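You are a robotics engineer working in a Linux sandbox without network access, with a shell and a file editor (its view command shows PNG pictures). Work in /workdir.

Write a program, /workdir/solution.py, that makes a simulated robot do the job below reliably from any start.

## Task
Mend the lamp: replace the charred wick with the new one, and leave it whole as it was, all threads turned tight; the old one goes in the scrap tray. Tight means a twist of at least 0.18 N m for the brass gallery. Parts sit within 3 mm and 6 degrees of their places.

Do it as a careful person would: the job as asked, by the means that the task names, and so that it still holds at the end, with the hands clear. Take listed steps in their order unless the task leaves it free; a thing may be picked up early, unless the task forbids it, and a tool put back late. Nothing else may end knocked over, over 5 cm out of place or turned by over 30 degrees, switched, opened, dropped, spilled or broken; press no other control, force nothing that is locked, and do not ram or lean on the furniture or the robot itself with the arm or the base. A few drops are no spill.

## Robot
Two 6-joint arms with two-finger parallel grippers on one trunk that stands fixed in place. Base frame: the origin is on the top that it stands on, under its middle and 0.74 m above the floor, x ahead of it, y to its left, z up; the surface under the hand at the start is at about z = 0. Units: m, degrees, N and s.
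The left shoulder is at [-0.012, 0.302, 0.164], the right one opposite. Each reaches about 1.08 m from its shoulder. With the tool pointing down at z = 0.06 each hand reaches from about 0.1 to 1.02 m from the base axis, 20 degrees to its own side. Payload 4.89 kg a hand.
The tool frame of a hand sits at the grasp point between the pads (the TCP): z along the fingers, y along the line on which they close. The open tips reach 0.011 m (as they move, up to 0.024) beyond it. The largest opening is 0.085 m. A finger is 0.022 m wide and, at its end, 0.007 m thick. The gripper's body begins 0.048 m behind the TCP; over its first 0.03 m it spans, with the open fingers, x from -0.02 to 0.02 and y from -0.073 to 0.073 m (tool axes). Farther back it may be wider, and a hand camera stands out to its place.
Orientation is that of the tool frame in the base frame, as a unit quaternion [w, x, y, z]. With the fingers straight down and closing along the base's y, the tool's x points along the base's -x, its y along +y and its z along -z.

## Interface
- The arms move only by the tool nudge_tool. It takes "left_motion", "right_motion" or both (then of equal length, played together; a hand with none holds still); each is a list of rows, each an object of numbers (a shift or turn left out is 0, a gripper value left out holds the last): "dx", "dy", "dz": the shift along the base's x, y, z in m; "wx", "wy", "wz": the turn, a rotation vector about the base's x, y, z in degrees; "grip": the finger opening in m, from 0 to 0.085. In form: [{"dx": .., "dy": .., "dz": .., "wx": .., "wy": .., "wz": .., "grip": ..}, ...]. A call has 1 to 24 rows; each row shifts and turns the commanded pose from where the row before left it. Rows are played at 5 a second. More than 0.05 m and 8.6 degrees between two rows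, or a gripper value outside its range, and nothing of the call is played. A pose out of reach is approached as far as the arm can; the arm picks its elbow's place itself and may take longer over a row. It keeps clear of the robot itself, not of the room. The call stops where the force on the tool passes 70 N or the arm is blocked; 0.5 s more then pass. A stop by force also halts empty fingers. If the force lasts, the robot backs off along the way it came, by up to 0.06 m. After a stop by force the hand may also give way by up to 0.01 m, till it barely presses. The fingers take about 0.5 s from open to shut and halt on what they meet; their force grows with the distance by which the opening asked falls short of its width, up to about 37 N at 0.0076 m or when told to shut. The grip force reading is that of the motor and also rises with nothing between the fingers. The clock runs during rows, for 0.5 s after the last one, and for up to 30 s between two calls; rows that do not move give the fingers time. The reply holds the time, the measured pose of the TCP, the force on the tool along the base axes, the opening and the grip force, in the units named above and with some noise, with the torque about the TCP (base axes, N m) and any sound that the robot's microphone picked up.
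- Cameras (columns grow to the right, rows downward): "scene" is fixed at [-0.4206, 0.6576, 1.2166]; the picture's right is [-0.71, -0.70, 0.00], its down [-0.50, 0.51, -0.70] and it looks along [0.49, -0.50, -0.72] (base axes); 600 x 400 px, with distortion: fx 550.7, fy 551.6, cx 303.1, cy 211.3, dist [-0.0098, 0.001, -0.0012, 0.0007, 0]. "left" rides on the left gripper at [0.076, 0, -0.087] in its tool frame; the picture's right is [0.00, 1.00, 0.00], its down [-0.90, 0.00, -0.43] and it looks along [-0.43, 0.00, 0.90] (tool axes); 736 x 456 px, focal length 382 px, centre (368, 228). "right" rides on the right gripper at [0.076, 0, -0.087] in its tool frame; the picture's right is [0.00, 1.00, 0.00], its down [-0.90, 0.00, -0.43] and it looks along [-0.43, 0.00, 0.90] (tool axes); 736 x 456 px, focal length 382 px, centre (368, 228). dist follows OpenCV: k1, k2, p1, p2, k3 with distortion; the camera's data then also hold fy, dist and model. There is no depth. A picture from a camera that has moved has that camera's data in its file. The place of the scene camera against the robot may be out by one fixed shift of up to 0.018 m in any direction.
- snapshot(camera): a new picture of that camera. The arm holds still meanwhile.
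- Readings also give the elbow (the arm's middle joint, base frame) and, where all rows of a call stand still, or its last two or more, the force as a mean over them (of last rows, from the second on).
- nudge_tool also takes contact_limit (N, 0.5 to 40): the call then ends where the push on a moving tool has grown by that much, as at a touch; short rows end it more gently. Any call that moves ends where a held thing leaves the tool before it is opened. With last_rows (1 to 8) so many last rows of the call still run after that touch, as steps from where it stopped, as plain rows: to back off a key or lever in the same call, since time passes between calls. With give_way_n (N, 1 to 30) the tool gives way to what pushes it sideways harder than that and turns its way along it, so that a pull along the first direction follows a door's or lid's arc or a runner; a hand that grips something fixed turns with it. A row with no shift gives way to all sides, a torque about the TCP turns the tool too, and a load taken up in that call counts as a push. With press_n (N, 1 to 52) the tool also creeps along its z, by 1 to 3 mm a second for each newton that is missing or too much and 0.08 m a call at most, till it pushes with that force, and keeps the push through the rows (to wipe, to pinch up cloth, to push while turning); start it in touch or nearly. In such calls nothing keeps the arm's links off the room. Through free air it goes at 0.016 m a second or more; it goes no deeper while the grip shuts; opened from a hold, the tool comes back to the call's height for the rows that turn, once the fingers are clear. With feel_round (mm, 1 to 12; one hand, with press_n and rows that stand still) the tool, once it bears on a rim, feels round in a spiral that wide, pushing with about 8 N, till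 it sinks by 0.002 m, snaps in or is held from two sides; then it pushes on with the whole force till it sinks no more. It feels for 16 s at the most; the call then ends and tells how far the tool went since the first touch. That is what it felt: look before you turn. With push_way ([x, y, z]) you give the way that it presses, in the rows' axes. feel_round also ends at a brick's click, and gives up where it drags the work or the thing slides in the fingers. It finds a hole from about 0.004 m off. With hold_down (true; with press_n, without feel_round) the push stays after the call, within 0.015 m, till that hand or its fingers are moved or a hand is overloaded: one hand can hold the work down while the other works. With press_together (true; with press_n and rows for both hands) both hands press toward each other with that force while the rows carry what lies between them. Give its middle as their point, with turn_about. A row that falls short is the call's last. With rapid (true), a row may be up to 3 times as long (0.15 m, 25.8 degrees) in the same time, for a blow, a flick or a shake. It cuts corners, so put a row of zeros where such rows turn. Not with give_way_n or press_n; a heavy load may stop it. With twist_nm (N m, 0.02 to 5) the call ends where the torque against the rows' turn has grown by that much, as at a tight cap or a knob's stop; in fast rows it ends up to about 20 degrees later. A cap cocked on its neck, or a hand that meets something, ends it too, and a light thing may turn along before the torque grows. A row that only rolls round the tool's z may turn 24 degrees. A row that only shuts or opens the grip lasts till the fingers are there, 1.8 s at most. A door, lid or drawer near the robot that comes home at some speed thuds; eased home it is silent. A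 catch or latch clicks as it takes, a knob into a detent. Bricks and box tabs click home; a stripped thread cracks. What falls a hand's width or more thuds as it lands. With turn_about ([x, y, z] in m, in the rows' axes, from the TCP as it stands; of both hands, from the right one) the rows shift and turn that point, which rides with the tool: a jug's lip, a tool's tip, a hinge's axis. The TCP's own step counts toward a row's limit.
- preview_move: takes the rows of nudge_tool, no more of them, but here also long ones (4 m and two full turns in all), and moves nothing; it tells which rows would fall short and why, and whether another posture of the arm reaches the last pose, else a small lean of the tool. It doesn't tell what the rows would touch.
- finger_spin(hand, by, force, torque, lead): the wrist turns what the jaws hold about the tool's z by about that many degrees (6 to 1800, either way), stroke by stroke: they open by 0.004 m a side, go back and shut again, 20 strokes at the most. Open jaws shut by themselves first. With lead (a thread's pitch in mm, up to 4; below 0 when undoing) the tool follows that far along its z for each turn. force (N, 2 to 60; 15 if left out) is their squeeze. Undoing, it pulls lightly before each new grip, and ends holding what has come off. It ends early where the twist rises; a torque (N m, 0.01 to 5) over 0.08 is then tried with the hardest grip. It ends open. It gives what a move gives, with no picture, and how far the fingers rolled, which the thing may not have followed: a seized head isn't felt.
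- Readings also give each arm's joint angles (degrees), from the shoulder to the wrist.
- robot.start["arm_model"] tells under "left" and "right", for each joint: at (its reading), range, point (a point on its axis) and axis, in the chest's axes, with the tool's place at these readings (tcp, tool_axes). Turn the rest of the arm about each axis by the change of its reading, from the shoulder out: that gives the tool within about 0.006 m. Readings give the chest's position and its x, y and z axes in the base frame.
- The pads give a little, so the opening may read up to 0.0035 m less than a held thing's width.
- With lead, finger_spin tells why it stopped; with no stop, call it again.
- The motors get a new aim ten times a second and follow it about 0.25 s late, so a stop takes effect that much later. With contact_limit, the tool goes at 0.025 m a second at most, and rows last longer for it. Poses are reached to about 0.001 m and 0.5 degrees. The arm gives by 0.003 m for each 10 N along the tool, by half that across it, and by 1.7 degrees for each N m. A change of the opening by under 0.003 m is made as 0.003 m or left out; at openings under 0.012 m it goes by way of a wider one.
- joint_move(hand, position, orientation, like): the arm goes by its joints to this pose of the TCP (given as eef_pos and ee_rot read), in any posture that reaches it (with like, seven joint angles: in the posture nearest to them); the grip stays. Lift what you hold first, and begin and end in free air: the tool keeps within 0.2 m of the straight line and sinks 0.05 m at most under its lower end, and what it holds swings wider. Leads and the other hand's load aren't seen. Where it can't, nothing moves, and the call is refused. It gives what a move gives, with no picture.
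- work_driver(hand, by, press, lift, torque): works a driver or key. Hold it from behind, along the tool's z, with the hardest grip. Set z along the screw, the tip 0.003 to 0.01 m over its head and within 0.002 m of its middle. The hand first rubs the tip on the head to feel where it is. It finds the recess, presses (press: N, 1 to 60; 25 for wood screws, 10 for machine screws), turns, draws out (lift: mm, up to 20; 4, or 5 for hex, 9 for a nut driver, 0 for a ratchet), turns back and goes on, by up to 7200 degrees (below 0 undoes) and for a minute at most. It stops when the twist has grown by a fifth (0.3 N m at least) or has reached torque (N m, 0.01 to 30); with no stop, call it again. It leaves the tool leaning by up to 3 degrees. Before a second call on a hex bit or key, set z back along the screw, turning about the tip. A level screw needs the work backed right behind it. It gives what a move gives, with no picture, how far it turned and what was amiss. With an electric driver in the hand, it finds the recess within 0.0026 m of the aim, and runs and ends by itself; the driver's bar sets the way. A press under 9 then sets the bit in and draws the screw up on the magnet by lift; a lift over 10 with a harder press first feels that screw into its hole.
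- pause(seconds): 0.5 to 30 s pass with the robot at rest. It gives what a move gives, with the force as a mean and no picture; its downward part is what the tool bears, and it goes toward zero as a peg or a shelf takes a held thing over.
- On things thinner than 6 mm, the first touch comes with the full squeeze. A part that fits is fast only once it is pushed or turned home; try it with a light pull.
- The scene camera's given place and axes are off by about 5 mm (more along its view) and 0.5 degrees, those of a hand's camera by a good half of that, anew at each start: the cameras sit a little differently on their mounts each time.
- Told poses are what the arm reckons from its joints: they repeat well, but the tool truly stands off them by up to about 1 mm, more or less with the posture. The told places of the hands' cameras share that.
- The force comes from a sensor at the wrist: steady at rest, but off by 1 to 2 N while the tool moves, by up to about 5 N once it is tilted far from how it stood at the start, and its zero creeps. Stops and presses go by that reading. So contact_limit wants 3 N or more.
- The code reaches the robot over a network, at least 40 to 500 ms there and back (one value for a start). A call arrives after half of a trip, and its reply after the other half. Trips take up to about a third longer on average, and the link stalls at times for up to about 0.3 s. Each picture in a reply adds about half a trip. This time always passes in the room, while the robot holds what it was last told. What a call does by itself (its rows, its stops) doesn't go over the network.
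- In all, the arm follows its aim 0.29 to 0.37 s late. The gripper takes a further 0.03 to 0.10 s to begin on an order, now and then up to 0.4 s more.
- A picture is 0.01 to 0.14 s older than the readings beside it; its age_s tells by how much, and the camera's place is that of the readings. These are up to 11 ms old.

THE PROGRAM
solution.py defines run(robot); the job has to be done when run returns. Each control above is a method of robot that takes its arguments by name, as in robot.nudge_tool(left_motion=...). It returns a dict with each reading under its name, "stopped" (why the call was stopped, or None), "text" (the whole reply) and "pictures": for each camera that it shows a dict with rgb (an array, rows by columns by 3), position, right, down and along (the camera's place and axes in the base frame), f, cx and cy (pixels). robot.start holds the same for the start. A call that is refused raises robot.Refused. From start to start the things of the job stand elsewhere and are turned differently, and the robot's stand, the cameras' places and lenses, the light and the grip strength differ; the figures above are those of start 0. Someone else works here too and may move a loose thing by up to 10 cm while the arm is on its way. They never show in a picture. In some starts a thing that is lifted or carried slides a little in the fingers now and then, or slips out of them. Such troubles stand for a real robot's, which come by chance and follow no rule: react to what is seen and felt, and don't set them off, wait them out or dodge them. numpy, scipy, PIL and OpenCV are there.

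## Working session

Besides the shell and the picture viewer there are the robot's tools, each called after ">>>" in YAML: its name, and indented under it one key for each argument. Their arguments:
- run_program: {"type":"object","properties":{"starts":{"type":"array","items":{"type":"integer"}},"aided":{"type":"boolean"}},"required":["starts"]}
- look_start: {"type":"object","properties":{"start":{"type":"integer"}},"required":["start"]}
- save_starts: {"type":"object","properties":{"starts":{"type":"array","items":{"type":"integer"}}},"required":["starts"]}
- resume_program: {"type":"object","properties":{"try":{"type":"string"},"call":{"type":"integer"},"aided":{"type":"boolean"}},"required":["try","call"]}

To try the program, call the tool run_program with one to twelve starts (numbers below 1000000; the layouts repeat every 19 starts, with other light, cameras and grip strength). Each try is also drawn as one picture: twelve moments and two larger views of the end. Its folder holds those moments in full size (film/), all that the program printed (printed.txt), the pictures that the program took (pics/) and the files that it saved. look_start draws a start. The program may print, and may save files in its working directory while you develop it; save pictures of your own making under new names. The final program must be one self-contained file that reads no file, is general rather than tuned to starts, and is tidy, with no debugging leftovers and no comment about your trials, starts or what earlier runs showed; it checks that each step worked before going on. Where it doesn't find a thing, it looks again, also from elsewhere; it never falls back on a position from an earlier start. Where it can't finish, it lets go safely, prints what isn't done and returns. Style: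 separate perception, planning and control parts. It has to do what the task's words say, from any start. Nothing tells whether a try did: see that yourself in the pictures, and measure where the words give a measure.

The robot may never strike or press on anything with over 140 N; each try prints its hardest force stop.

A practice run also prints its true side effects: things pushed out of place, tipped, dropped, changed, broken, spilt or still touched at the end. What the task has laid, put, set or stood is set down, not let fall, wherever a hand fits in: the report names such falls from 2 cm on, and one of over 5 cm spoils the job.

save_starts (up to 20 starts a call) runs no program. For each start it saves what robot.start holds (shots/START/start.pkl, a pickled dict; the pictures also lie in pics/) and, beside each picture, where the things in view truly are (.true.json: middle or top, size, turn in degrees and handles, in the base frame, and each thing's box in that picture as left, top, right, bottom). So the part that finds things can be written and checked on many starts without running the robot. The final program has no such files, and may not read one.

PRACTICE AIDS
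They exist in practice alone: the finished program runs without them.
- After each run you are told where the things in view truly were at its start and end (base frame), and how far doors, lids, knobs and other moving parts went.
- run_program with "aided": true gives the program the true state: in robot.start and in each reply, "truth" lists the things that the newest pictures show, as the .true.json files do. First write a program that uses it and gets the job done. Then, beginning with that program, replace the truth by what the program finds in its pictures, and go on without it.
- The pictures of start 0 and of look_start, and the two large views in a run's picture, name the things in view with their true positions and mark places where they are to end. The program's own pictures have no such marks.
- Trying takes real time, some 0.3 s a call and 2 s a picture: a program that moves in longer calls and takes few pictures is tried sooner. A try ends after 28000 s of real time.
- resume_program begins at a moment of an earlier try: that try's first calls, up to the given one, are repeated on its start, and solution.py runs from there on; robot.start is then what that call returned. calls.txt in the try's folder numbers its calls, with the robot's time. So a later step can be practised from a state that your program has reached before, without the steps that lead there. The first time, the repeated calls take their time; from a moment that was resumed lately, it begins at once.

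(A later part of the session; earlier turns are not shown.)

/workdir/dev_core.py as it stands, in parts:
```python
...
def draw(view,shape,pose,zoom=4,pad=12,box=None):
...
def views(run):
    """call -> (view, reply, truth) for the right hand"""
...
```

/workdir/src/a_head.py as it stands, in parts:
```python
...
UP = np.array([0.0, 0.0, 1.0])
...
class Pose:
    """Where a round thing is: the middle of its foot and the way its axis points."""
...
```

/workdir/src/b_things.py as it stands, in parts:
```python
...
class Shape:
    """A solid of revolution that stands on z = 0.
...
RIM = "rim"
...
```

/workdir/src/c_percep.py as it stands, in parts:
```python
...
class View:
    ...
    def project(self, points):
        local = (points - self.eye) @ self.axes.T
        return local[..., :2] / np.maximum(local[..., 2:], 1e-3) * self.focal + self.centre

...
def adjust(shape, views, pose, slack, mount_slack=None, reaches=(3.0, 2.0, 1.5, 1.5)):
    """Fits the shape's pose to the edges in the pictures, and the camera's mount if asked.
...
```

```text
  chose [ 338.51 -224.98  420.  ] roll 60 lean 0
   #360 preview every row is in reach
   #361 t=620 n=11 d=[ 83.5   55.1  150.    10.02] -> [ 338.5 -224.9  419.6] F [-0.3, -0.7, -0.1] Tz 0.02 op 0.0852 0.0  
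The lamp is mended, and the charred wick is in the scrap tray.
mount [ 0.89 -2.7   7.27 -0.19  0.16  0.14] cpu 34
                                                                                                                                                                                                                                                                                                                                                                                                                                                                                                                                                                                                                                                                                                                                                                                                                                                                                                                                                                                                                                                                                                                                                                                                                                                                                                                                                                                                                                                                                                                                                            
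EVENTS 0 TROUBLES ['stuck thimble']

start 214: the program ran to its end; ended at 825 s after 454 calls; force stops 0; side effects: none; picture: runs/031_start214/film.png
truly, at the start (base frame, m): new wick middle [0.196, 0.252, 0.018], turned 129.0 degrees; perforated thimble middle [0.15, 0.0, 0.133], turned -90.0 degrees; glass chimney middle [0.15, 0.0, 0.178], turned -90.0 degrees; green shade middle [0.15, 0.0, 0.159], turned -90.0 degrees; scrap tray top [0.272, -0.298, 0.004], turned -127.0 degrees; leaflet middle [0.416, 0.206, 0.133], turned -93.0 degrees; scrap tray middle [0.272, -0.298, 0.013], turned -127.0 degrees
truly, at the end (base frame, m): new wick middle [0.15, 0.0, 0.103], turned -172.0 degrees; glass chimney middle [0.15, 0.0, 0.178], turned -89.0 degrees; green shade middle [0.15, 0.0, 0.159], turned -90.0 degrees; charred wick middle [0.274, -0.299, 0.022], turned 105.0 degrees; scrap tray top [0.272, -0.298, 0.004], turned -127.0 degrees; scrap tray middle [0.272, -0.298, 0.013], turned -127.0 degrees
, -0.5] Tz -0.01 op 0.0851 0.1  
  lamp True [150.68   0.23   0.  ] [0.53, 0.25, 0.22]
  top shade (array([ 0.16,  0.19, -0.01]), '0.1')
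>> review
   #447 preview every row is in reach
  chose [ 275. -300.  270.] roll 60 lean 0
   #448 preview every row is in reach
   #449 t=820 n=15 d=[ 124.9  -300.2   -15.    -63.46] -> [ 275.1 -299.9  269.8] F [-0.3, -0.6, 0.1] Tz 0.0 op 0.0851 0.1  
  tray True Rectangle(middle=array([ 0.27, -0.3 ,  0.  ]), yaw=52, size=(0.13, 0.1))
  inplace charred wick True [ 275.33 -299.12    3.87] [0. 0. 1.] [0.6, 0.09]
   #452 preview every row is in reach
  chose [ 338.41 -225.08  420.  ] roll 60 lean 0
   #453 preview every row is in reach
   #454 t=825 n=11 d=[ 63.4   74.9  150.    15.57] -> [ 338.8 -225.   420. ] F [-0.2, -1.0, -0.1] Tz -0.01 op 0.0851 0.0  
The lamp is mended, and the charred wick is in the scrap tray.
mount [ 4.43  2.39  3.59 -0.17 -0.05 -0.02] cpu 41
                                                                                                                                                                                                                                                                                                                                                                                                                                                                                                                                                                                                                                                                                                                                                                                                                                                                                                                                                                                                                                                                                                                                                                                                                                                                                                                                                                                                                                                                                                                                                            
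EVENTS 0 TROUBLES ['stuck new wick', '#277 the fingers did not shut on the thimble']

start 215: the program ran to its end; ended at 588 s after 363 calls; force stops 0; side effects: none; picture: runs/031_start215/film.png
truly, at the start (base frame, m): new wick middle [0.153, 0.235, 0.018], turned 46.0 degrees; glass chimney middle [0.15, 0.1, 0.178], turned -90.0 degrees; green shade middle [0.15, 0.1, 0.159], turned -90.0 degrees; brass gallery middle [0.15, 0.1, 0.107], turned -90.0 degrees; leaflet middle [0.439, 0.424, 0.133], turned -93.0 degrees; oil lamp font middle [0.15, 0.1, 0.065], turned -90.0 degrees
truly, at the end (base frame, m): new wick middle [0.15, 0.099, 0.103], turned -114.0 degrees; glass chimney middle [0.15, 0.098, 0.178], turned -90.0 degrees; green shade middle [0.149, 0.099, 0.159], turned -91.0 degrees; brass gallery middle [0.149, 0.099, 0.107], turned -76.0 degrees; charred wick middle [0.133, -0.189, 0.022], turned -81.0 degrees; scrap tray top [0.144, -0.212, 0.004], turned -62.0 degrees
4 t=580 n=2 d=[ 0.3  -1.   16.8   0.04] -> [150.   99.2 284.8] F [1.1, -0.2, 0.1] Tz 0.0 op 0.0851 0.0  
  lamp True [149.19  99.11   0.  ] [0.57, 0.22, 0.2]
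  top shade (array([ 0.2 ,  0.06, -0.03]), '0.1')
>> review
   #356 preview every row is in reach
  chose [ 145. -215.  270.] roll 60 lean 0
   #357 preview every row is in reach
   #358 t=584 n=13 d=[  -4.4  -313.9   -15.    -35.11] -> [ 145.3 -214.9  269.8] F [1.2, -0.5, 0.9] Tz 0.02 op 0.0851 0.0  
  tray True Rectangle(middle=array([ 0.15, -0.21,  0.  ]), yaw=116, size=(0.13, 0.1))
  inplace charred wick True [ 133.05 -188.99    3.96] [0. 0. 1.] [0.54, 0.24]
   #361 preview every row is in reach
  chose [ 338.51 -225.08  420.  ] roll 60 lean 0
   #362 preview every row is in reach
   #363 t=588 n=13 d=[193.4 -10.1 150.1 -18.6] -> [ 338.4 -224.8  420.2] F [0.2, 0.4, 0.1] Tz 0.0 op 0.0851 0.1  
The lamp is mended, and the charred wick is in the scrap tray.
mount [ 4.65 -0.28  0.41 -0.24  0.06  0.03] cpu 33
                                                                                                                                                                                                                                                                                                                                                                                                                                                                                                                                                                                                                                                                                                                                                                                                                                                                                                                                                                                                                                                                                                                                                                                                                                                                                                                                                                                                                                                                                                                                                            
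EVENTS 0 TROUBLES []

start 216: the program ran to its end; ended at 773 s after 475 calls; force stops 0; side effects: none; picture: runs/031_start216/film.png
truly, at the start (base frame, m): new wick middle [0.153, 0.267, 0.018], turned 34.0 degrees; glass chimney middle [0.15, 0.0, 0.178], turned -90.0 degrees; green shade middle [0.15, 0.0, 0.159], turned -90.0 degrees; scrap tray top [0.266, -0.283, 0.004], turned -114.0 degrees; leaflet middle [0.412, 0.207, 0.133], turned -86.0 degrees
truly, at the end (base frame, m): new wick middle [0.15, -0.001, 0.103], turned 77.0 degrees; perforated thimble middle [0.235, 0.18, 0.015], turned 166.0 degrees; glass chimney middle [0.401, -0.149, 0.068], turned 165.0 degrees; green shade middle [0.43, -0.495, 0.044], turned 122.0 degrees; brass gallery middle [0.44, -0.39, 0.021], turned 170.0 degrees; charred wick middle [0.265, -0.285, 0.022], turned 106.0 degrees; scrap tray top [0.266, -0.283, 0.004], turned -114.0 degrees; scrap tray middle [0.266, -0.283, 0.013], turned -114.0 degrees
764 n=1 d=[0 0 0 0] 0.085-> [ 440.3 -391.1  187.3] F [0.3, 0.8, 1.0] Tz 0.01 op 0.0853 0.1  
   #472 preview every row is in reach
  chose [ 338.51 -224.98  420.  ] roll 60 lean 0
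   #473 preview every row is in reach
   #474 t=771 n=24 d=[-76.4 140.1 232.9 131. ] -> [ 363.6 -250.4  419.9] F [0.5, 0.1, 0.1] Tz 0.02 op 0.0853 0.0  
   #475 t=773 n=7 d=[-25.2   25.4    0.    30.76] -> [ 338.1 -224.8  419.9] F [0.7, 0.2, 0.5] Tz 0.01 op 0.0853 0.2  
Not done: fit the gallery; fit the thimble; fit the chimney; fit the shade.
mount [-1.95  1.4  -2.52 -0.13 -0.11 -0.06] cpu 79
                                                                                                                                                                                                                                                                                                                                                                                                                                                                                                                                                                                                                                                                                                                                                                                                                                                                                                                                                                                                                                                                                                                                                                                                                                                                                                                                                                                                                                                                                                                                                            
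EVENTS 0 TROUBLES ['#201 the gallery slipped out of the fingers', "#248 the gallery's place is not certain", "#285 the gallery's place is not certain", "#318 the gallery's place is not certain", "#355 the gallery's place is not certain", "#396 the gallery's place is not certain", "#433 the gallery's place is not certain", "#470 the gallery's place is not certain", '#470 there were too many setbacks with the gallery']

start 217: the program ran to its end; ended at 610 s after 356 calls; force stops 0; side effects: none; picture: runs/031_start217/film.png
truly, at the start (base frame, m): new wick middle [0.011, 0.145, 0.018], turned -67.0 degrees; glass chimney middle [0.15, 0.1, 0.178], turned -90.0 degrees; green shade middle [0.15, 0.1, 0.159], turned -90.0 degrees; scrap tray top [0.347, -0.128, 0.004], turned -124.0 degrees; leaflet middle [0.425, 0.288, 0.133], turned -74.0 degrees; scrap tray middle [0.347, -0.128, 0.013], turned -124.0 degrees
truly, at the end (base frame, m): new wick middle [0.011, 0.145, 0.018], turned -67.0 degrees; perforated thimble middle [0.325, 0.045, 0.015], turned -171.0 degrees; glass chimney middle [0.206, -0.09, 0.068], turned -170.0 degrees; green shade middle [0.43, -0.42, 0.044], turned 129.0 degrees; brass gallery middle [0.475, -0.225, 0.021], turned -171.0 degrees; charred wick middle [0.345, -0.131, 0.022], turned -171.0 degrees; scrap tray top [0.347, -0.128, 0.004], turned -124.0 degrees; scrap tray middle [0.347, -0.128, 0.013], turned -124.0 degrees
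 back_off
   #352 t=601 n=1 d=[0 0 0 0] 0.08209999999999999-> [ 475.6 -225.2   96.3] F [0.0, 0.0, -1.3] Tz 0.0 op 0.0824 0.0  
   #353 t=604 n=13 d=[ 0.2 -0.3 60.   0. ] {'contact_limit': 8.0}-> [ 476.2 -225.7  156.3] F [0.1, 0.1, -1.6] Tz -0.01 op 0.0824 0.0  
   #354 preview every row is in reach
  chose [ 338.51 -224.88  420.  ] roll 60 lean 0
   #355 preview every row is in reach
   #356 t=609 n=18 d=[-137.6    0.6  263.6   56.8] -> [ 338.8 -224.9  419.8] F [0.5, -0.2, -0.8] Tz 0.01 op 0.0819 0.1  
Not done: fit the new wick; fit the gallery; fit the thimble; fit the chimney; fit the shade.
mount [-0.03  0.64  0.24  0.08  0.14  0.  ] cpu 41
                                                                                                                                                                                                                                                                                                                                                                                                                                                                                                                                                                                                                                                                                                                                                                                                                                                                                                                                                                                                                                                                                                                                                                                                                                                                                                                                                                                                                                                                                                                                                            
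EVENTS 0 TROUBLES ['#161 the hand cannot get there', '#185 the hand cannot get there', '#209 the hand cannot get there', '#233 the hand cannot get there', '#257 the hand cannot get there', '#281 the hand cannot get there', '#305 the hand cannot get there', '#329 the hand cannot get there', '#351 there were too many setbacks with the new wick']

start 218: the program ran to its end; ended at 713 s after 431 calls; force stops 0; side effects: none; picture: runs/031_start218/film.png
truly, at the start (base frame, m): new wick middle [0.195, 0.208, 0.018], turned 125.0 degrees; glass chimney middle [0.15, 0.0, 0.178], turned -90.0 degrees; green shade middle [0.15, 0.0, 0.159], turned -90.0 degrees; brass gallery middle [0.15, 0.0, 0.107], turned -90.0 degrees; scrap tray top [0.116, -0.18, 0.004], turned -89.0 degrees; leaflet middle [0.373, 0.333, 0.133], turned -104.0 degrees
truly, at the end (base frame, m): new wick middle [0.15, -0.001, 0.103], turned -111.0 degrees; glass chimney middle [0.15, 0.0, 0.178], turned -87.0 degrees; green shade middle [0.15, 0.0, 0.159], turned -88.0 degrees; brass gallery middle [0.149, 0.0, 0.107], turned -60.0 degrees; charred wick middle [0.114, -0.18, 0.022], turned 150.0 degrees; scrap tray top [0.116, -0.18, 0.004], turned -89.0 degrees
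0.2, -0.1, 0.3] Tz 0.0 op 0.0851 0.0  
  lamp True [150.2   -0.02   0.  ] [0.64, 0.25, 0.22]
  top shade (array([ 0.65,  0.09, -0.23]), '0.1')
>> review
   #424 preview every row is in reach
  chose [ 115. -180.  270.] roll 60 lean 0
   #425 preview every row is in reach
   #426 t=708 n=10 d=[ -35.4  -179.9   -15.    -15.54] -> [ 115.2 -179.7  269.6] F [0.2, -0.1, 0.7] Tz 0.02 op 0.0851 0.0  
  tray True Rectangle(middle=array([ 0.12, -0.18,  0.  ]), yaw=92, size=(0.13, 0.1))
  inplace charred wick True [ 114.59 -179.77    3.85] [0. 0. 1.] [0.89, 0.29]
   #429 preview every row is in reach
  chose [ 338.51 -224.98  420.  ] roll 60 lean 0
   #430 preview every row is in reach
   #431 t=713 n=14 d=[223.5  -45.1  150.   -32.38] -> [ 338.7 -225.   420. ] F [0.2, 0.4, 0.7] Tz 0.02 op 0.0851 0.1  
The lamp is mended, and the charred wick is in the scrap tray.
mount [ 1.62 -2.4  -3.09 -0.02 -0.02 -0.04] cpu 38
                                                                                                                                                                                                                                                                                                                                                                                                                                                                                                                                                                                                                                                                                                                                                                                                                                                                                                                                                                                                                                                                                                                                                                                                                                                                                                                                                                                                                                                                                                                                           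                 
EVENTS 0 TROUBLES ['stuck new wick', '#388 the shade slipped out of the fingers']

start 219: the program ran to its end; ended at 501 s after 363 calls; force stops 0; side effects: none; picture: runs/031_start219/film.png
truly, at the start (base frame, m): new wick middle [0.333, 0.124, 0.018], turned 114.0 degrees; glass chimney middle [0.15, 0.0, 0.178], turned -90.0 degrees; green shade middle [0.15, 0.0, 0.159], turned -90.0 degrees; scrap tray top [0.261, -0.172, 0.004], turned -106.0 degrees; leaflet middle [0.47, 0.313, 0.133], turned -88.0 degrees
truly, at the end (base frame, m): new wick middle [0.333, 0.124, 0.018], turned 114.0 degrees; perforated thimble middle [0.246, -0.193, 0.016], turned 107.0 degrees; glass chimney middle [0.445, -0.255, 0.068], turned 150.0 degrees; green shade middle [0.206, 0.24, 0.044], turned -150.0 degrees; brass gallery middle [0.15, 0.0, 0.107], turned -90.0 degrees; scrap tray top [0.261, -0.173, 0.004], turned -106.0 degrees; scrap tray middle [0.261, -0.173, 0.013], turned -106.0 degrees
with the thimble.
>> back_off
   #360 t=498 n=1 d=[0 0 0 0] 0.085-> [ 449.7 -299.6  320.5] F [-0.8, -0.3, 0.9] Tz 0.02 op 0.0852 0.1  
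   #361 preview every row is in reach
  chose [ 338.51 -224.88  420.  ] roll 60 lean 0
   #362 preview every row is in reach
   #363 t=501 n=11 d=[-111.4    75.1    99.9   -18.24] -> [ 338.2 -225.   420.1] F [-0.7, -0.9, 0.8] Tz 0.02 op 0.0852 0.0  
Not done: take off the thimble; take off the gallery; put the charred wick in the scrap tray; fit the new wick; fit the gallery; fit the thimble; fit the chimney; fit the shade.
mount [ 0.86 -2.6   2.89 -0.18  0.11  0.07] cpu 91
                                                                                                                                                                                                                                                                                                                                                                                                                                                                                                                                                                                                                                                                                                                                                                                                                                                                                                                                                                                                                                                                                                                                                                                                                                                                                                                                                                                                                                                                                                                                                            
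EVENTS 0 TROUBLES ['#89 the thimble slipped out of the fingers', '#105 the thimble slipped out of the fingers', '#178 the thimble is not to be found', '#250 the thimble is not to be found', '#322 the thimble is not to be found', '#357 the hand cannot get there', '#358 the hand cannot get there', '#359 the hand cannot get there', '#359 there were too many setbacks with the thimble']

start 220: the program ran to its end; ended at 621 s after 365 calls; force stops 0; side effects: none; picture: runs/031_start220/film.png
truly, at the start (base frame, m): new wick middle [0.243, 0.173, 0.018], turned 95.0 degrees; glass chimney middle [0.15, 0.0, 0.178], turned -90.0 degrees; green shade middle [0.15, 0.0, 0.159], turned -90.0 degrees; scrap tray top [0.087, -0.211, 0.004], turned -125.0 degrees; leaflet middle [0.457, 0.213, 0.133], turned -102.0 degrees
truly, at the end (base frame, m): new wick middle [0.148, 0.001, 0.103], turned 92.0 degrees; glass chimney middle [0.148, 0.001, 0.178], turned -89.0 degrees; green shade middle [0.148, 0.001, 0.159], turned -90.0 degrees; charred wick middle [0.092, -0.177, 0.022], turned -29.0 degrees; scrap tray top [0.087, -0.211, 0.004], turned -125.0 degrees
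d=[ 0.4  -0.1  17.4  -0.04] -> [147.    0.8 284.6] F [-0.1, 0.1, -0.6] Tz -0.02 op 0.0851 0.1  
  lamp True [147.13   0.57   0.  ] [0.72, 0.27, 0.23]
  top shade (array([ 0.02,  0.17, -0.08]), '0.1')
>> review
   #358 preview every row is in reach
  chose [  85. -210.  270.] roll 60 lean 0
   #359 preview every row is in reach
   #360 t=616 n=10 d=[ -62.2  -210.7   -14.9   -16.26] -> [  84.8 -209.9  269.8] F [-0.1, -0.5, 0.5] Tz -0.02 op 0.0851 0.0  
  tray True Rectangle(middle=array([ 0.09, -0.21,  0.  ]), yaw=56, size=(0.13, 0.1))
  inplace charred wick True [  92.39 -176.65    3.89] [0. 0. 1.] [0.74, 0.16]
   #363 preview every row is in reach
  chose [ 338.41 -224.88  420.  ] roll 60 lean 0
   #364 preview every row is in reach
   #365 t=620 n=15 d=[253.4  -14.9  150.   -32.05] -> [ 338.9 -224.9  420.1] F [-0.8, 0.8, 0.8] Tz -0.03 op 0.0851 0.1  
The lamp is mended, and the charred wick is in the scrap tray.
mount [-3.26  0.49 -3.77  0.06 -0.06 -0.05] cpu 31
                                                                                                                                                                                                                                                                                                                                                                                                                                                                                                                                                                                                                                                                                                                                                                                                                                                                                                                                                                                                                                                                                                                                                                                                                                                                                                                                                                                                                                                                              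                                                                              
EVENTS 0 TROUBLES []

start 221: the program ran to its end; ended at 645 s after 380 calls; force stops 0; side effects: none; picture: runs/031_start221/film.png
truly, at the start (base frame, m): new wick middle [0.142, 0.112, 0.018], turned 68.0 degrees; glass chimney middle [0.15, 0.0, 0.178], turned -90.0 degrees; green shade middle [0.15, 0.0, 0.159], turned -90.0 degrees; brass gallery middle [0.15, 0.0, 0.107], turned -90.0 degrees; scrap tray top [0.083, -0.22, 0.004], turned -110.0 degrees
truly, at the end (base frame, m): glass chimney middle [0.151, -0.001, 0.178], turned -90.0 degrees; green shade middle [0.15, 0.0, 0.159], turned -90.0 degrees; brass gallery middle [0.15, -0.001, 0.107], turned -57.0 degrees; charred wick middle [0.086, -0.224, 0.022], turned -30.0 degrees; scrap tray top [0.083, -0.22, 0.004], turned -110.0 degrees
2 d=[ 0.2  -0.4  16.4   0.08] -> [149.9  -0.2 285. ] F [0.1, 0.8, -0.2] Tz -0.02 op 0.0853 0.1  
  lamp True [149.9  -0.1   0. ] [0.63, 0.25, 0.23]
  top shade (array([-0.07,  0.06,  0.2 ]), '0.0')
>> review
   #373 preview every row is in reach
  chose [  85. -220.  270.] roll 60 lean 0
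   #374 preview every row is in reach
   #375 t=640 n=11 d=[ -64.8  -219.5   -15.    -18.49] -> [  84.6 -220.1  270. ] F [0.6, 0.6, 1.1] Tz 0.0 op 0.0853 0.0  
  tray True Rectangle(middle=array([ 0.09, -0.22,  0.  ]), yaw=72, size=(0.13, 0.1))
  inplace charred wick True [  86.32 -223.94    3.8 ] [0. 0. 1.] [0.83, 0.26, 0.07]
   #378 preview every row is in reach
  chose [ 338.51 -224.88  420.  ] roll 60 lean 0
   #379 preview every row is in reach
   #380 t=645 n=15 d=[253.6   -4.9  150.   -29.47] -> [ 339.2 -225.3  420.1] F [0.8, 0.5, -0.1] Tz -0.01 op 0.0853 0.1  
The lamp is mended, and the charred wick is in the scrap tray.
mount [ 0.08 -0.47  2.06 -0.1  -0.17 -0.05] cpu 33
                                                                                                                                                                                                                                                                                                                                                                                                                                                                                                                                                                                                                                                                                                                                                                                                                                                                                                                                                                                                                                                                                                                                                                                                                                                                                                                                                                                                                                                                                                                                                            
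EVENTS 0 TROUBLES []
```

```bash
cd /workdir; f=runs/031_start216/printed.txt; grep -n 'TROUBLE' $f | head -3 | cut -c1-100; awk '/#19[0-9] /{p=1} p' $f | head -60 | cut -c1-200
```

```text
229:TROUBLE the gallery slipped out of the fingers
297:TROUBLE the gallery's place is not certain
349:TROUBLE the gallery's place is not certain
   #190 t=405 n=1 d=[0 0 0 0] 0.074-> [150.4  -0.8 187.2] F [-0.3, 0.0, -0.4] Tz 0.0 op 0.0741 0.0  
   #191 preview every row is in reach
   #192 t=410 n=20 d=[ 310.2  -298.6    -0.4  -119.57] -> [ 460.3 -300.   186.7] F [-0.3, 0.4, 0.3] Tz 0.01 op 0.0741 0.0  
  inplace gallery True [ 460.74 -299.92   -0.49] [0. 0. 1.] [0.8, 0.33]
   #194 t=413 n=5 d=[  0.2   -0.1  -90.1   -0.02] -> [ 460.7 -299.8   96.2] F [0.4, 0.3, 1.1] Tz 0.02 op 0.0741 0.0  
  inplace gallery True [ 460.88 -299.68   -0.66] [0. 0. 1.] [0.81, 0.29]
   #196 t=415 n=1 d=[0 0 0 0] 0.074-> [ 460.8 -299.9   96.1] F [0.1, 0.1, 1.2] Tz 0.02 op 0.0741 0.1  
   #197 t=416 n=2 d=[ 0.1   0.2   0.   -0.02] -> [ 460.8 -299.9   96.1] F [0.3, 0.4, 1.2] Tz 0.02 op 0.0741 0.1  
   #198 t=420 n=13 d=[  0.    0.  -60.1   0. ] {'contact_limit': 5.0}-> [ 461.1 -299.9   36.4] F [-0.1, 0.0, 1.4] Tz 0.01 op 0.0741 0.0  
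   #199 t=421 n=1 d=[0 0 0 0] 0.044-> [ 461.1 -299.9   36.5] F [-0.8, 0.2, 1.3] Tz 0.01 op 0.0536 22.2  
   #200 t=424 n=7 d=[ 0.  0. 30.  0.] -> [ 460.7 -299.9   65.8] F [-0.1, 0.0, -0.9] Tz -0.01 op 0.0536 21.9  
   #201 t=426 n=5 d=[ 0.    0.   90.   -0.02] -> [ 460.9 -300.2  156.7] F [0.1, 0.5, 0.5] Tz -0.01 op 0.0439 0.0 stopped in row 5 (right hand): the held thing left the tool; the commanded pose is now 
TROUBLE the gallery slipped out of the fingers
Setback: the gallery slipped out of the fingers.
>> back_off
   #202 t=427 n=1 d=[0 0 0 0] 0.0579-> [ 460.9 -300.1  156.6] F [0.0, 0.4, 0.4] Tz -0.02 op 0.058 0.0  
>> take gallery
>> locate gallery
   #203 t=429 n=1 d=[0 0 0 0] 0.085-> [ 460.9 -300.1  156.6] F [0.2, 0.3, 0.4] Tz -0.01 op 0.0853 0.1  
  found gallery False False
>> search  find 
   #205 preview every row is in reach
  chose [ 460.9 -300.1  200. ] roll -133 lean 0
   #206 preview every row is in reach
   #207 t=436 n=22 d=[   0.      0.1    43.3  -135.11] -> [ 460.9 -299.8  199.7] F [-0.5, 0.1, 0.2] Tz 0.0 op 0.0853 0.1  
  found gallery True (array([ 439.39, -391.37,    0.02]), array([0., 0., 1.]))
   #209 preview every row is in reach
  chose [ 439.39 -391.37   37.02] roll -74 lean 0
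   #210 t=440 n=1 d=[0 0 0 0] 0.074-> [ 460.9 -299.8  199.7] F [-0.5, 0.1, 0.2] Tz 0.0 op 0.0741 0.1  
   #211 preview every row is in reach
   #212 t=444 n=11 d=[-21.5  -91.3  -12.9   44.97] -> [ 439.6 -390.8  187.3] F [0.3, 0.3, 1.1] Tz 0.02 op 0.0741 0.0  
  inplace gallery False [ 439.39 -391.37    0.02] [0. 0. 1.] [0.45, 0.37, 0.32]
>> locate gallery
   #214 t=446 n=1 d=[0 0 0 0] 0.085-> [ 439.6 -390.8  187.3] F [0.2, 0.3, 1.2] Tz 0.01 op 0.0853 0.1  
  found gallery False False
>> search  find 
   #216 preview every row is in reach
  chose [ 439.6 -390.8  200. ] roll -119 lean 0
   #217 preview every row is in reach
   #218 t=451 n=11 d=[  0.2    0.4   12.9  -44.97] -> [ 439.3 -390.6  200.1] F [-0.2, 0.2, 0.7] Tz -0.02 op 0.0853 0.1  
  found gallery True (array([ 439.85, -390.2 ,   -0.06]), array([0., 0., 1.]))
   #220 preview every row is in reach
  chose [ 439.85 -390.2    36.94] roll -74 lean 0
   #221 t=455 n=1 d=[0 0 0 0] 0.074-> [ 439.3 -390.6  200. ] F [-0.3, 0.2, 0.5] Tz -0.02 op 0.0741 0.0  
   #222 preview every row is in reach
   #223 t=458 n=11 d=[  0.3    0.6  -13.1   44.99] -> [ 439.9 -390.5  186.7] F [-0.1, -0.1, 0.3] Tz 0.02 op 0.0741 0.1  
  inplace gallery False [ 439.85 -390.2    -0.06] [0. 0. 1.] [0.46]
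>> locate gallery
   #225 t=460 n=1 d=[0 0 0 0] 0.085-> [ 439.9 -390.5  186.6] F [-0.3, -0.3, 0.2] Tz 0.01 op 0.0853 0.0  
  found gallery False False
>> search  find 
   #227 preview every row is in reach
  chose [ 439.9 -390.5  200. ] roll -119 lean 0
   #228 preview every row is in reach
   #229 t=466 n=11 d=[  0.    -0.3   13.1  -44.97] -> [ 439.7 -390.3  200.2] F [-0.1, 0.2, 0.5] Tz 0.0 op 0.0853 0.1  
  found gallery True (array([ 439.68, -390.2 ,   -0.03]), array([0., 0., 1.]))
   #231 preview every row is in reach
  chose [ 439.68 -390.2    36.97] roll -74 lean 0
   #232 t=470 n=1 d=[0 0 0 0] 0.074-> [ 439.7 -390.3  200.1] F [-0.1, 0.2, 0.4] Tz 0.0 op 0.0741 0.2  
   #233 preview every row is in reach
```

```bash
cd /workdir; f=runs/031_start219/printed.txt; awk '/ #8[0-9] /{p=1} p' $f | head -62 | cut -c1-200
```

```text
   #81 t=147 n=1 d=[0 0 0 0] 0.038-> [150.1  -0.  219.2] F [-0.1, -0.5, -0.2] Tz -0.01 op 0.0384 0.0  
   #82 t=148 n=2 d=[-0.2 -0.3  0.  -0. ] -> [150.1  -0.  219.3] F [0.1, -0.3, -0.1] Tz -0.01 op 0.0384 0.0  
   #83 t=151 n=12 d=[  0.   0. -60.   0.] {'contact_limit': 5.0}-> [150.2  -0.4 159.5] F [-0.2, -0.5, 0.6] Tz 0.01 op 0.0384 0.0  
   #84 t=152 n=1 d=[0 0 0 0] 0.0-> [150.2  -0.3 159.7] F [-0.1, -0.4, 1.0] Tz 0.03 op 0.0175 37.4  
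   #85 t=154 n=4 d=[ 0.  0. 16.  0.] {'contact_limit': 3.7}-> [149.9  -0.5 175.2] F [-0.3, -0.2, -0.5] Tz 0.0 op 0.0175 38.0  
   #86 t=155 n=3 d=[ 0.  0. 16.  0.] -> [149.9  -0.4 191. ] F [-0.5, -0.3, 0.1] Tz 0.0 op 0.0175 38.0  
>> park thimble
   #87 preview every row is in reach
  chose [459.82 -75.11  41.7 ] roll 4 lean 0
   #88 preview every row is in reach
   #89 t=160 n=19 d=[310.   -74.8  -49.7  -89.73] -> [460.  -74.5 207.2] F [-0.2, -0.3, 0.0] Tz 0.01 op 0.0 28.6 stopped in row 15 (right hand): the held thing left the tool; the commanded pose is now
TROUBLE the thimble slipped out of the fingers
Setback: the thimble slipped out of the fingers.
>> back_off
   #90 t=161 n=1 d=[0 0 0 0] 0.014-> [459.9 -74.5 207. ] F [-0.6, -0.5, 0.1] Tz 0.01 op 0.0139 0.2  
>> take thimble
>> locate thimble
   #91 t=162 n=1 d=[0 0 0 0] 0.085-> [459.9 -74.5 207. ] F [-0.6, -0.5, 0.2] Tz 0.01 op 0.0852 0.1  
  found thimble True (array([375.55, -73.55,  30.24]), array([ 0.,  0., -1.]))
   #93 preview every row is in reach
  chose [368.88 -77.39  49.14] roll -1 lean 20
   #94 t=164 n=1 d=[0 0 0 0] 0.038-> [459.9 -74.5 207. ] F [-0.5, -0.2, 0.2] Tz 0.01 op 0.0379 0.1  
   #95 preview every row is in reach
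   #96 t=167 n=9 d=[-135.5   -28.5   -17.1    -0.01] -> [ 324.1 -103.6  189.9] F [-0.1, 0.6, 0.6] Tz -0.02 op 0.0379 0.1  
  inplace thimble True [375.05 -73.58  30.24] [ 0.  0. -1.] [0.69]
   #98 t=169 n=5 d=[ 26.2   15.4  -84.5    0.02] -> [350.6 -87.7 105.7] F [-0.3, 0.6, 0.6] Tz -0.02 op 0.0379 0.0  
  inplace thimble True [374.96 -73.57  30.31] [ 0.  0. -1.] [0.6, 0.3]
   #100 t=170 n=1 d=[0 0 0 0] 0.038-> [350.5 -87.7 105.8] F [-0.1, 0.8, 0.7] Tz -0.02 op 0.0379 0.1  
   #101 t=171 n=2 d=[-0.1   0.    0.    0.01] -> [350.5 -87.7 105.7] F [-0.1, 0.8, 0.6] Tz -0.03 op 0.0379 0.1  
   #102 t=174 n=12 d=[ 17.8  10.3 -56.4   0. ] {'contact_limit': 5.0}-> [368.4 -77.2  49.6] F [-0.2, 0.7, 0.8] Tz -0.02 op 0.0379 0.1  
   #103 t=176 n=1 d=[0 0 0 0] 0.0-> [368.4 -77.2  49.8] F [-0.1, 0.9, 1.4] Tz -0.03 op 0.0077 37.6  
   #104 t=178 n=6 d=[-8.9 -5.1 28.2  0. ] -> [359.7 -82.7  77. ] F [-0.2, 0.9, 0.2] Tz -0.04 op 0.0077 37.8  
   #105 t=179 n=5 d=[-26.7  -15.4   84.6    0.02] -> [332.5 -97.5 161.7] F [0.0, 0.5, 0.0] Tz -0.04 op 0.0 29.2 stopped in row 5 (right hand): the held thing left the tool; the commanded pose is now t
TROUBLE the thimble slipped out of the fingers
Setback: the thimble slipped out of the fingers.
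>> back_off
   #106 t=180 n=1 d=[0 0 0 0] 0.014-> [332.6 -97.5 161.7] F [0.0, 0.7, -0.1] Tz -0.05 op 0.0139 0.1  
>> take thimble
>> locate thimble
   #107 t=182 n=1 d=[0 0 0 0] 0.085-> [332.6 -97.5 161.7] F [-0.2, 0.7, 0.3] Tz -0.05 op 0.0852 0.0  
  found thimble False False
>> search  find 
   #109 preview every row is in reach
  chose [332.6 -97.5 200. ] roll 149 lean 0
   #110 preview every row is in reach
   #111 t=189 n=24 d=[  0.1    0.    38.3  147.04] -> [332.7 -97.5 199.9] F [-0.1, -0.3, 0.8] Tz 0.01 op 0.0852 0.1  
  found thimble False False
   #113 preview every row is in reach
  chose [332.6 -97.5 200. ] roll -91 lean 0
   #114 preview every row is in reach
   #115 t=198 n=24 d=[   0.      0.      0.   -170.32] -> [332.7 -97.8 200. ] F [-0.6, -0.6, 0.3] Tz 0.02 op 0.0852 0.0  
   #116 t=201 n=12 d=[  0.     0.     0.   -69.68] -> [332.7 -97.8 200.2] F [-0.3, -0.6, 0.4] Tz 0.01 op 0.0852 0.1  
  found thimble False False
   #118 preview every row is in reach
  chose [332.6 -97.5 200. ] roll 29 lean 0
   #119 preview every row is in reach
   #120 t=211 n=20 d=[  0.     0.1    0.   119.98] -> [332.4 -97.7 199.8] F [-0.7, -0.2, 0.9] Tz 0.01 op 0.0852 0.0  
  found thimble False False
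   #122 preview every row is in reach
  chose [200. -50. 320.] roll 41 lean 0
   #123 preview every row is in reach
   #124 t=219 n=11 d=[-132.6    47.5   120.     30.03] -> [199.8 -50.8 320.5] F [0.0, -0.2, 0.0] Tz 0.0 op 0.0852 0.0  
```

```bash
cd /workdir; cat > t18.py <<'EOF'
from dev_core import *
def crop(v,p,half=45,zoom=4):
    c=v.project(np.array(p)).astype(int); im=np.ascontiguousarray(v.rgb[:,:,::-1]).copy(); im[v.open==0,0]+=40
    im=cv2.copyMakeBorder(im,half,half,half,half,cv2.BORDER_CONSTANT); c=np.clip(c,0,[735,455])
    im=im[c[1]:c[1]+2*half,c[0]:c[0]+2*half]
    return (255*(cv2.resize(im,None,fx=zoom,fy=zoom,interpolation=cv2.INTER_CUBIC)/255.)**0.75).astype(np.uint8)
if __name__=='__main__':
    V=views('runs/031_start216'); ims=[crop(V[k][0](),[.44,-.39,.021],60,3) for k in (193,208,213,219)]
    V=views('runs/031_start219'); ims+=[crop(V[k][0](),[.246,-.193,.016],60,3) for k in [k for k in sorted(V) if k>107][:8]]
    cv2.imwrite('viz/a.png',np.vstack([np.hstack(ims[i:i+4]) for i in (0,4,8)]))
EOF
python t18.py
```

```text
(no output)
```

View /workdir/viz/a.png

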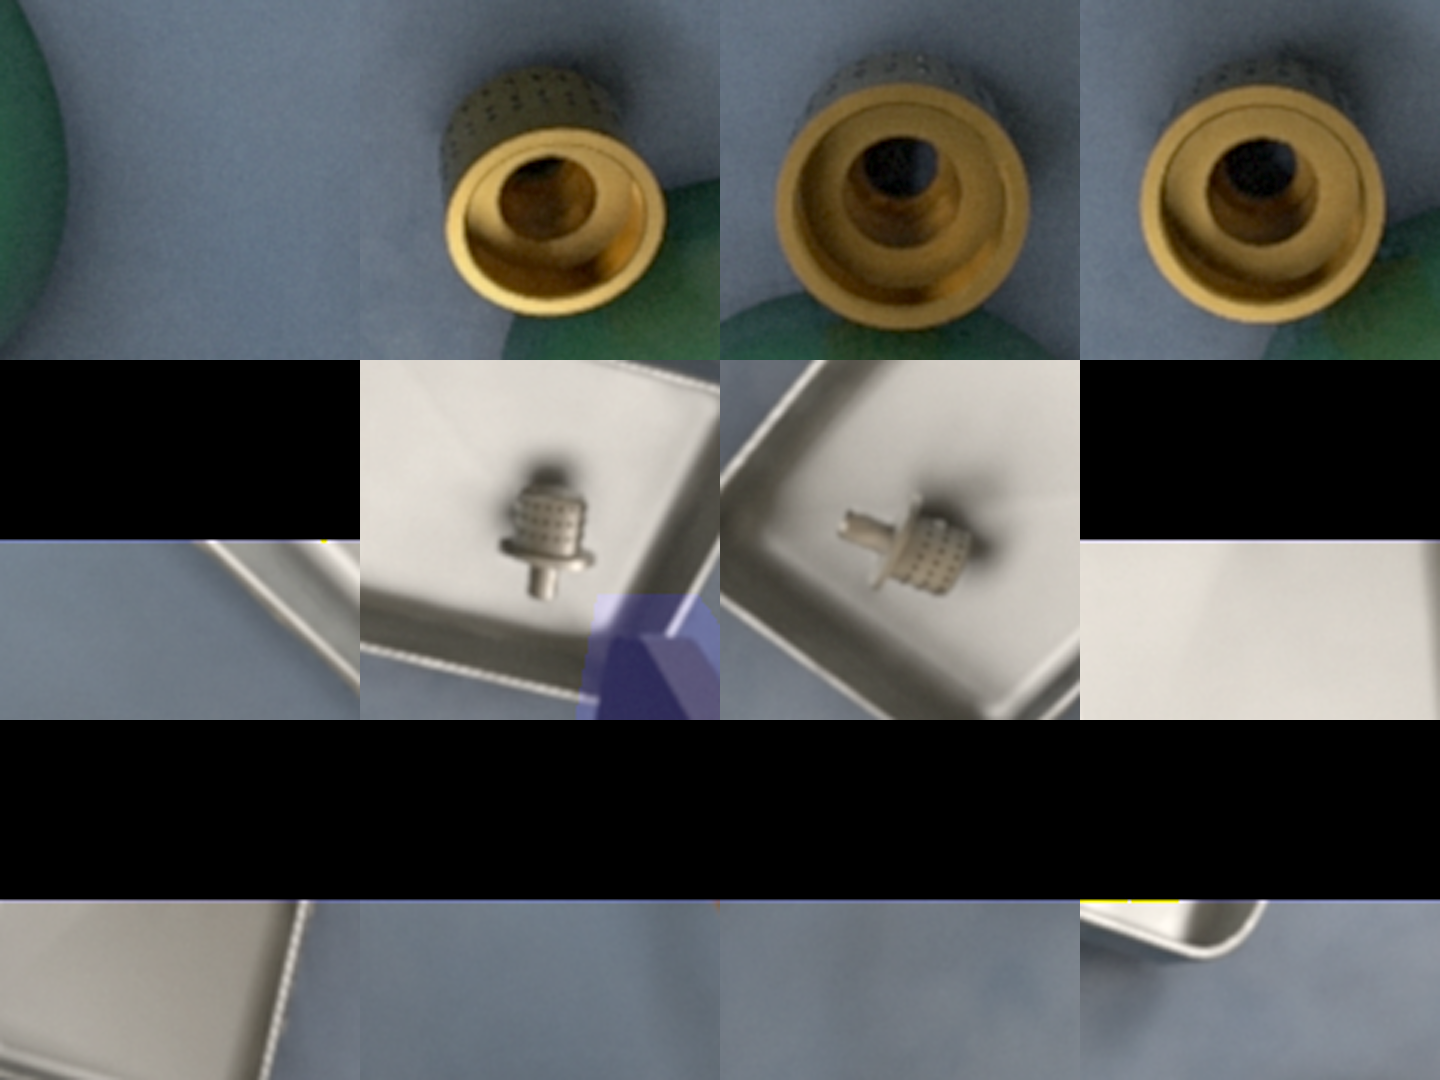

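```bash
cd /workdir; f=runs/031_start217/printed.txt; grep -v '^   #' $f | head -22 | cut -c1-160;  awk '/ #15[0-9] /{p=1} p' $f | head -30 | cut -c1-200; for r in 023_start84 022_start65 016_start46; do echo $r; grep -A6 '>> take new wick' runs/$r/printed.txt | cut -c1-200 | head -8; grep 'found new' runs/$r/printed.txt | head -1; done; echo; awk '/ #38[0-9] /{p=1} p' runs/031_start218/printed.txt | head -24 | cut -c1-200
```

```text
>> survey
  lamp False None None
  lamp True [151.38  98.25   0.  ] [0.76, 0.76, 0.74]
  tray True Rectangle(middle=array([ 0.35, -0.13,  0.  ]), yaw=56, size=(0.13, 0.1))
  found new wick True (array([ 370.01, -107.1 ,   16.02]), array([ 0.84, -0.54, -0.01]))
>> calibrate
  chose [151.38  98.25 360.  ] roll 60 lean 0
  lamp True [149.84  98.67   0.  ] [0.68, 0.68, 0.54]
  calib 0.70
>> take shade
  chose [149.9  100.04 285.  ] roll 60 lean 0
  lamp True [150.07  99.96   0.  ] [0.73, 0.3, 0.29]
  top shade (array([ 0.09, -0.02,  0.05]), '0.0')
>> park shade
  chose [ 429.95 -419.99   93.6 ] roll 6 lean 0
  held [ 0.51  0.59 93.92] [-0.04 -0.21] q 0.78
  inplace shade True [ 430.54 -420.16   -0.14] [0. 0. 1.] [0.88, 0.33]
>> take chimney
  chose [150.07  99.96 285.  ] roll 60 lean 0
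  lamp True [149.89 100.21   0.  ] [0.78, 0.26, 0.22]
  top chimney (array([ 0.02, -0.16,  0.11]), '0.0')
>> park chimney
   #150 preview every row is in reach
   #151 t=306 n=19 d=[ 195.1  -229.7    78.    -39.25] -> [ 344.9 -129.9  270.1] F [-0.3, 0.6, -0.4] Tz 0.0 op 0.0239 18.4  
  held [-0.06 -0.02 42.53] [-0.13  0.27] q 0.82
  tray True Rectangle(middle=array([ 0.35, -0.13,  0.  ]), yaw=56, size=(0.13, 0.1))
   #153 preview every row is in reach
  chose [ 345.02 -130.23   46.53] roll 19 lean 0
   #154 preview every row is in reach
   #155 t=311 n=15 d=[   0.     -0.3  -123.5   -41.28] -> [ 344.8 -130.1  146.4] F [-0.4, 0.1, -0.1] Tz 0.01 op 0.0239 19.2  
  held [-0.08  0.06 43.21] [-0.24  0.3 ] q 0.83
   #157 t=314 n=5 d=[  0.    -0.2  -79.3   -0.06] -> [ 345.2 -130.8   67.2] F [0.1, 0.4, -0.4] Tz 0.01 op 0.0239 18.5  
   #158 t=317 n=15 d=[  0.   0. -28.   0.] {'contact_limit': 3.0}-> [ 345.4 -130.5   45.8] F [-0.2, 0.2, 0.2] Tz 0.01 op 0.0239 18.9 stopped in row 14 (right hand): the force on the tool changed by as
   #159 t=318 n=1 d=[0 0 0 0] 0.0379-> [ 345.4 -130.5   45.8] F [-0.1, 0.5, 0.0] Tz 0.02 op 0.038 0.1  
   #160 t=321 n=7 d=[ 0.1 -0.2 60.   0. ] -> [ 344.8 -130.9  106.1] F [0.2, 0.3, -0.9] Tz 0.01 op 0.038 0.1  
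  inplace charred wick True [ 344.82 -130.51    3.89] [0. 0. 1.] [0.84, 0.24, 0.23]
>> take new wick
TROUBLE the hand cannot get there
Setback: the hand cannot get there.
>> take gallery
   #162 preview every row is in reach
  chose [ 474.75 -225.34   36.48] roll 7 lean 0
   #163 t=324 n=1 d=[0 0 0 0] 0.074-> [ 344.8 -130.9  106. ] F [0.2, 0.3, -0.8] Tz 0.01 op 0.0744 0.1  
   #164 preview every row is in reach
   #165 t=327 n=10 d=[129.6  -94.6   80.7  -29.95] -> [ 474.9 -225.7  186.7] F [0.0, 0.5, -0.4] Tz 0.0 op 0.0741 0.0  
  inplace gallery True [ 474.79 -225.23   -0.6 ] [0. 0. 1.] [0.8, 0.42]
   #167 t=329 n=5 d=[  0.     0.1  -90.1    0.01] -> [ 474.2 -225.7   96.5] F [0.3, 0.3, -0.3] Tz 0.02 op 0.0741 0.1  
  inplace gallery True [ 474.77 -225.27   -0.74] [0. 0. 1.] [0.87, 0.32, 0.32]
   #169 t=330 n=1 d=[0 0 0 0] 0.074-> [ 474.2 -225.7   96.6] F [0.3, 0.2, -0.4] Tz 0.01 op 0.0741 0.1  
   #170 t=332 n=2 d=[0.1  0.1  0.   0.01] -> [ 474.2 -225.7   96.6] F [0.3, 0.3, -0.4] Tz 0.02 op 0.0741 0.1  
   #171 t=335 n=13 d=[  0.    0.  -60.2   0. ] {'contact_limit': 5.0}-> [ 474.8 -224.9   36.1] F [0.2, -0.2, -0.4] Tz 0.01 op 0.0741 0.0  
   #172 t=337 n=1 d=[0 0 0 0] 0.044-> [ 474.7 -224.9   36.1] F [-0.2, 0.0, 0.0] Tz 0.02 op 0.0536 18.6  
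023_start84
>> take new wick
   #161 preview every row is in reach
  chose [  7.68 152.1   43.53] roll 20 lean 24
   #162 t=276 n=1 d=[0 0 0 0] 0.044-> [ 345.1 -129.7  105.3] F [-0.4, 0.0, 0.6] Tz 0.01 op 0.0441 0.0  
   #163 preview every row is in reach
   #164 t=280 n=20 d=[-353.4   340.4    74.9   -28.97] -> [ -8.  211.1 180.4] F [-0.4, -0.1, 1.4] Tz 0.08 op 0.0441 0.0  
  inplace new wick True [ 10.23 145.71   0.01] [0. 0. 1.] [0.83]
--
  found new wick True (array([  9.41, 145.62,  -0.01]), array([0., 0., 1.]))
022_start65
016_start46

   #380 t=643 n=18 d=[ 220.4 -119.7  -42.1  -89.7] -> [ 370.9 -119.8  242.8] F [0.1, 0.0, 1.2] Tz 0.02 op 0.0762 0.1  
  inplace shade True [ 370.47 -119.7    -0.09] [0. 0. 1.] [0.91]
   #382 t=645 n=5 d=[  0.     0.   -90.    -0.08] -> [ 370.6 -120.4  152.7] F [0.1, -0.6, 1.0] Tz 0.03 op 0.0762 0.0  
  inplace shade True [ 370.34 -119.8    -0.23] [0. 0. 1.] [0.86, 0.34, 0.31]
   #384 t=646 n=1 d=[0 0 0 0] 0.076-> [ 370.6 -120.3  152.7] F [-0.4, -0.7, 1.2] Tz 0.02 op 0.0762 0.1  
   #385 t=647 n=2 d=[-0.1  0.   0.  -0. ] -> [ 370.6 -120.3  152.7] F [-0.1, -0.4, 0.9] Tz 0.02 op 0.0762 0.1  
   #386 t=651 n=13 d=[  0.    0.  -60.1   0. ] {'contact_limit': 5.0}-> [ 370.7 -120.1   92.7] F [0.1, -0.1, 0.9] Tz 0.01 op 0.0762 0.1  
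   #387 t=652 n=1 d=[0 0 0 0] 0.046-> [ 370.7 -120.1   92.9] F [-0.8, -0.3, 2.7] Tz -0.08 op 0.0559 25.8  
   #388 t=654 n=7 d=[ 0.  0. 30.  0.] -> [ 370.3 -120.1  118. ] F [-0.2, 0.0, 0.8] Tz 0.0 op 0.0462 0.2 stopped in row 7 (right hand): the held thing left the tool; the commanded pose is now the 
TROUBLE the shade slipped out of the fingers
Setback: the shade slipped out of the fingers.
>> back_off
   #389 t=655 n=1 d=[0 0 0 0] 0.0602-> [ 370.3 -120.1  118. ] F [-0.5, -0.1, 0.8] Tz 0.0 op 0.0603 0.0  
   #390 t=658 n=13 d=[ 0.  0. 60.  0.] {'contact_limit': 8.0}-> [ 369.9 -120.3  178.7] F [0.2, -0.2, 0.9] Tz 0.02 op 0.0603 0.1  
>> take shade
>> locate shade
   #391 t=659 n=1 d=[0 0 0 0] 0.085-> [ 369.9 -120.3  178.6] F [0.2, -0.1, 0.7] Tz 0.01 op 0.0851 0.1  
  found shade True (array([ 370.07, -120.16,   -0.08]), array([0., 0., 1.]))
   #393 preview every row is in reach
  chose [ 370.07 -120.16   92.92] roll 4 lean 0
   #394 t=662 n=1 d=[0 0 0 0] 0.076-> [ 369.9 -120.3  178.5] F [0.0, -0.2, 0.7] Tz 0.01 op 0.0762 0.0  
   #395 preview every row is in reach
   #396 t=664 n=4 d=[-0.2  -0.1  64.9   0.09] -> [ 369.6 -120.2  243. ] F [0.3, -0.4, 0.7] Tz 0.02 op 0.0762 0.0  
  inplace shade True [ 370.42 -120.11   -0.09] [0. 0. 1.] [0.91]
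```

```bash
cd /workdir; cat > t19.py <<'EOF'
from t18 import *
V=views('runs/031_start216')
def S(a,b,c,d,e): return Shape([(a,0,RIM),(27, 0, RIM), (26.9, 38, RIM), (24.3, 38, RIM), (23, 35), (23, 25), (17, 25),(17, 37.3, RIM), (13, 42.8, RIM), (9.2, 42.8, RIM), (9.2, e,RIM), (c, d),(c,b,RIM),(a,b,RIM)])
vs=[V[k][0]() for k in (208,213,219)]
p0=Pose(np.array([.4397,-.3902,.0428]),-UP); x=[22,12,12.3,30,33.]
def sc(x):
    sh=S(*x); p,q=adjust(sh,vs,p0,(0.003,0.003,0.001,0,0)); return q,p
for it in range(2):
  for i,steps in enumerate([np.arange(-1,1.1,.25),np.arange(-3,3.1,.5),np.arange(-2,2.1,.25),np.arange(-6,6.1,1),np.arange(-6,6.1,1)]):
    r=[]
    for s in steps:
        y=list(x); y[i]+=s; r.append(sc(y)[0])
    x[i]+=steps[np.argmax(r)]; print(i,x,np.array(r))
q,p=sc(x); print(p)
ims=[draw(v,S(*x),p,6) for v in vs]; h=min(i.shape[0] for i in ims)
cv2.imwrite('viz/a.png',np.hstack([i[:h] for i in ims]))
EOF
python t19.py
```

```text
0 [np.float64(22.25), 12, 12.3, 30, 33.0] [0.59 0.62 0.66 0.7  0.73 0.75 0.73 0.69 0.64]
1 [np.float64(22.25), np.float64(13.5), 12.3, 30, 33.0] [0.68 0.7  0.71 0.72 0.74 0.74 0.75 0.74 0.75 0.75 0.75 0.72 0.7 ]
2 [np.float64(22.25), np.float64(13.5), np.float64(13.05), 30, 33.0] [0.72 0.72 0.71 0.71 0.71 0.7  0.7  0.71 0.75 0.78 0.79 0.8  0.8  0.76 0.7  0.67 0.66]
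3 [np.float64(22.25), np.float64(13.5), np.float64(13.05), np.float64(24.0), 33.0] [0.8 0.8 0.8 0.8 0.8 0.8 0.8 0.8 0.8 0.8 0.8 0.8 0.8]
4 [np.float64(22.25), np.float64(13.5), np.float64(13.05), np.float64(24.0), np.float64(39.0)] [0.78 0.79 0.79 0.8  0.8  0.8  0.8  0.8  0.8  0.8  0.81 0.81 0.82]
0 [np.float64(22.5), np.float64(13.5), np.float64(13.05), np.float64(24.0), np.float64(39.0)] [0.66 0.69 0.75 0.81 0.82 0.82 0.81 0.78 0.77]
1 [np.float64(22.5), np.float64(12.5), np.float64(13.05), np.float64(24.0), np.float64(39.0)] [0.75 0.79 0.81 0.82 0.83 0.83 0.82 0.82 0.81 0.81 0.78 0.73 0.71]
2 [np.float64(22.5), np.float64(12.5), np.float64(12.8), np.float64(24.0), np.float64(39.0)] [0.75 0.74 0.74 0.74 0.75 0.79 0.82 0.84 0.83 0.82 0.79 0.74 0.71 0.71 0.71 0.74 0.76]
3 [np.float64(22.5), np.float64(12.5), np.float64(12.8), np.float64(18.0), np.float64(39.0)] [0.84 0.84 0.84 0.84 0.84 0.84 0.84 0.84 0.84 0.84 0.84 0.84 0.84]
4 [np.float64(22.5), np.float64(12.5), np.float64(12.8), np.float64(18.0), np.float64(39.0)] [0.81 0.81 0.81 0.82 0.83 0.84 0.84 0.84 0.83 0.83 0.83 0.83 0.82]
Pose(foot=array([ 0.44, -0.39,  0.04]), axis=array([ 0.,  0., -1.]))
```

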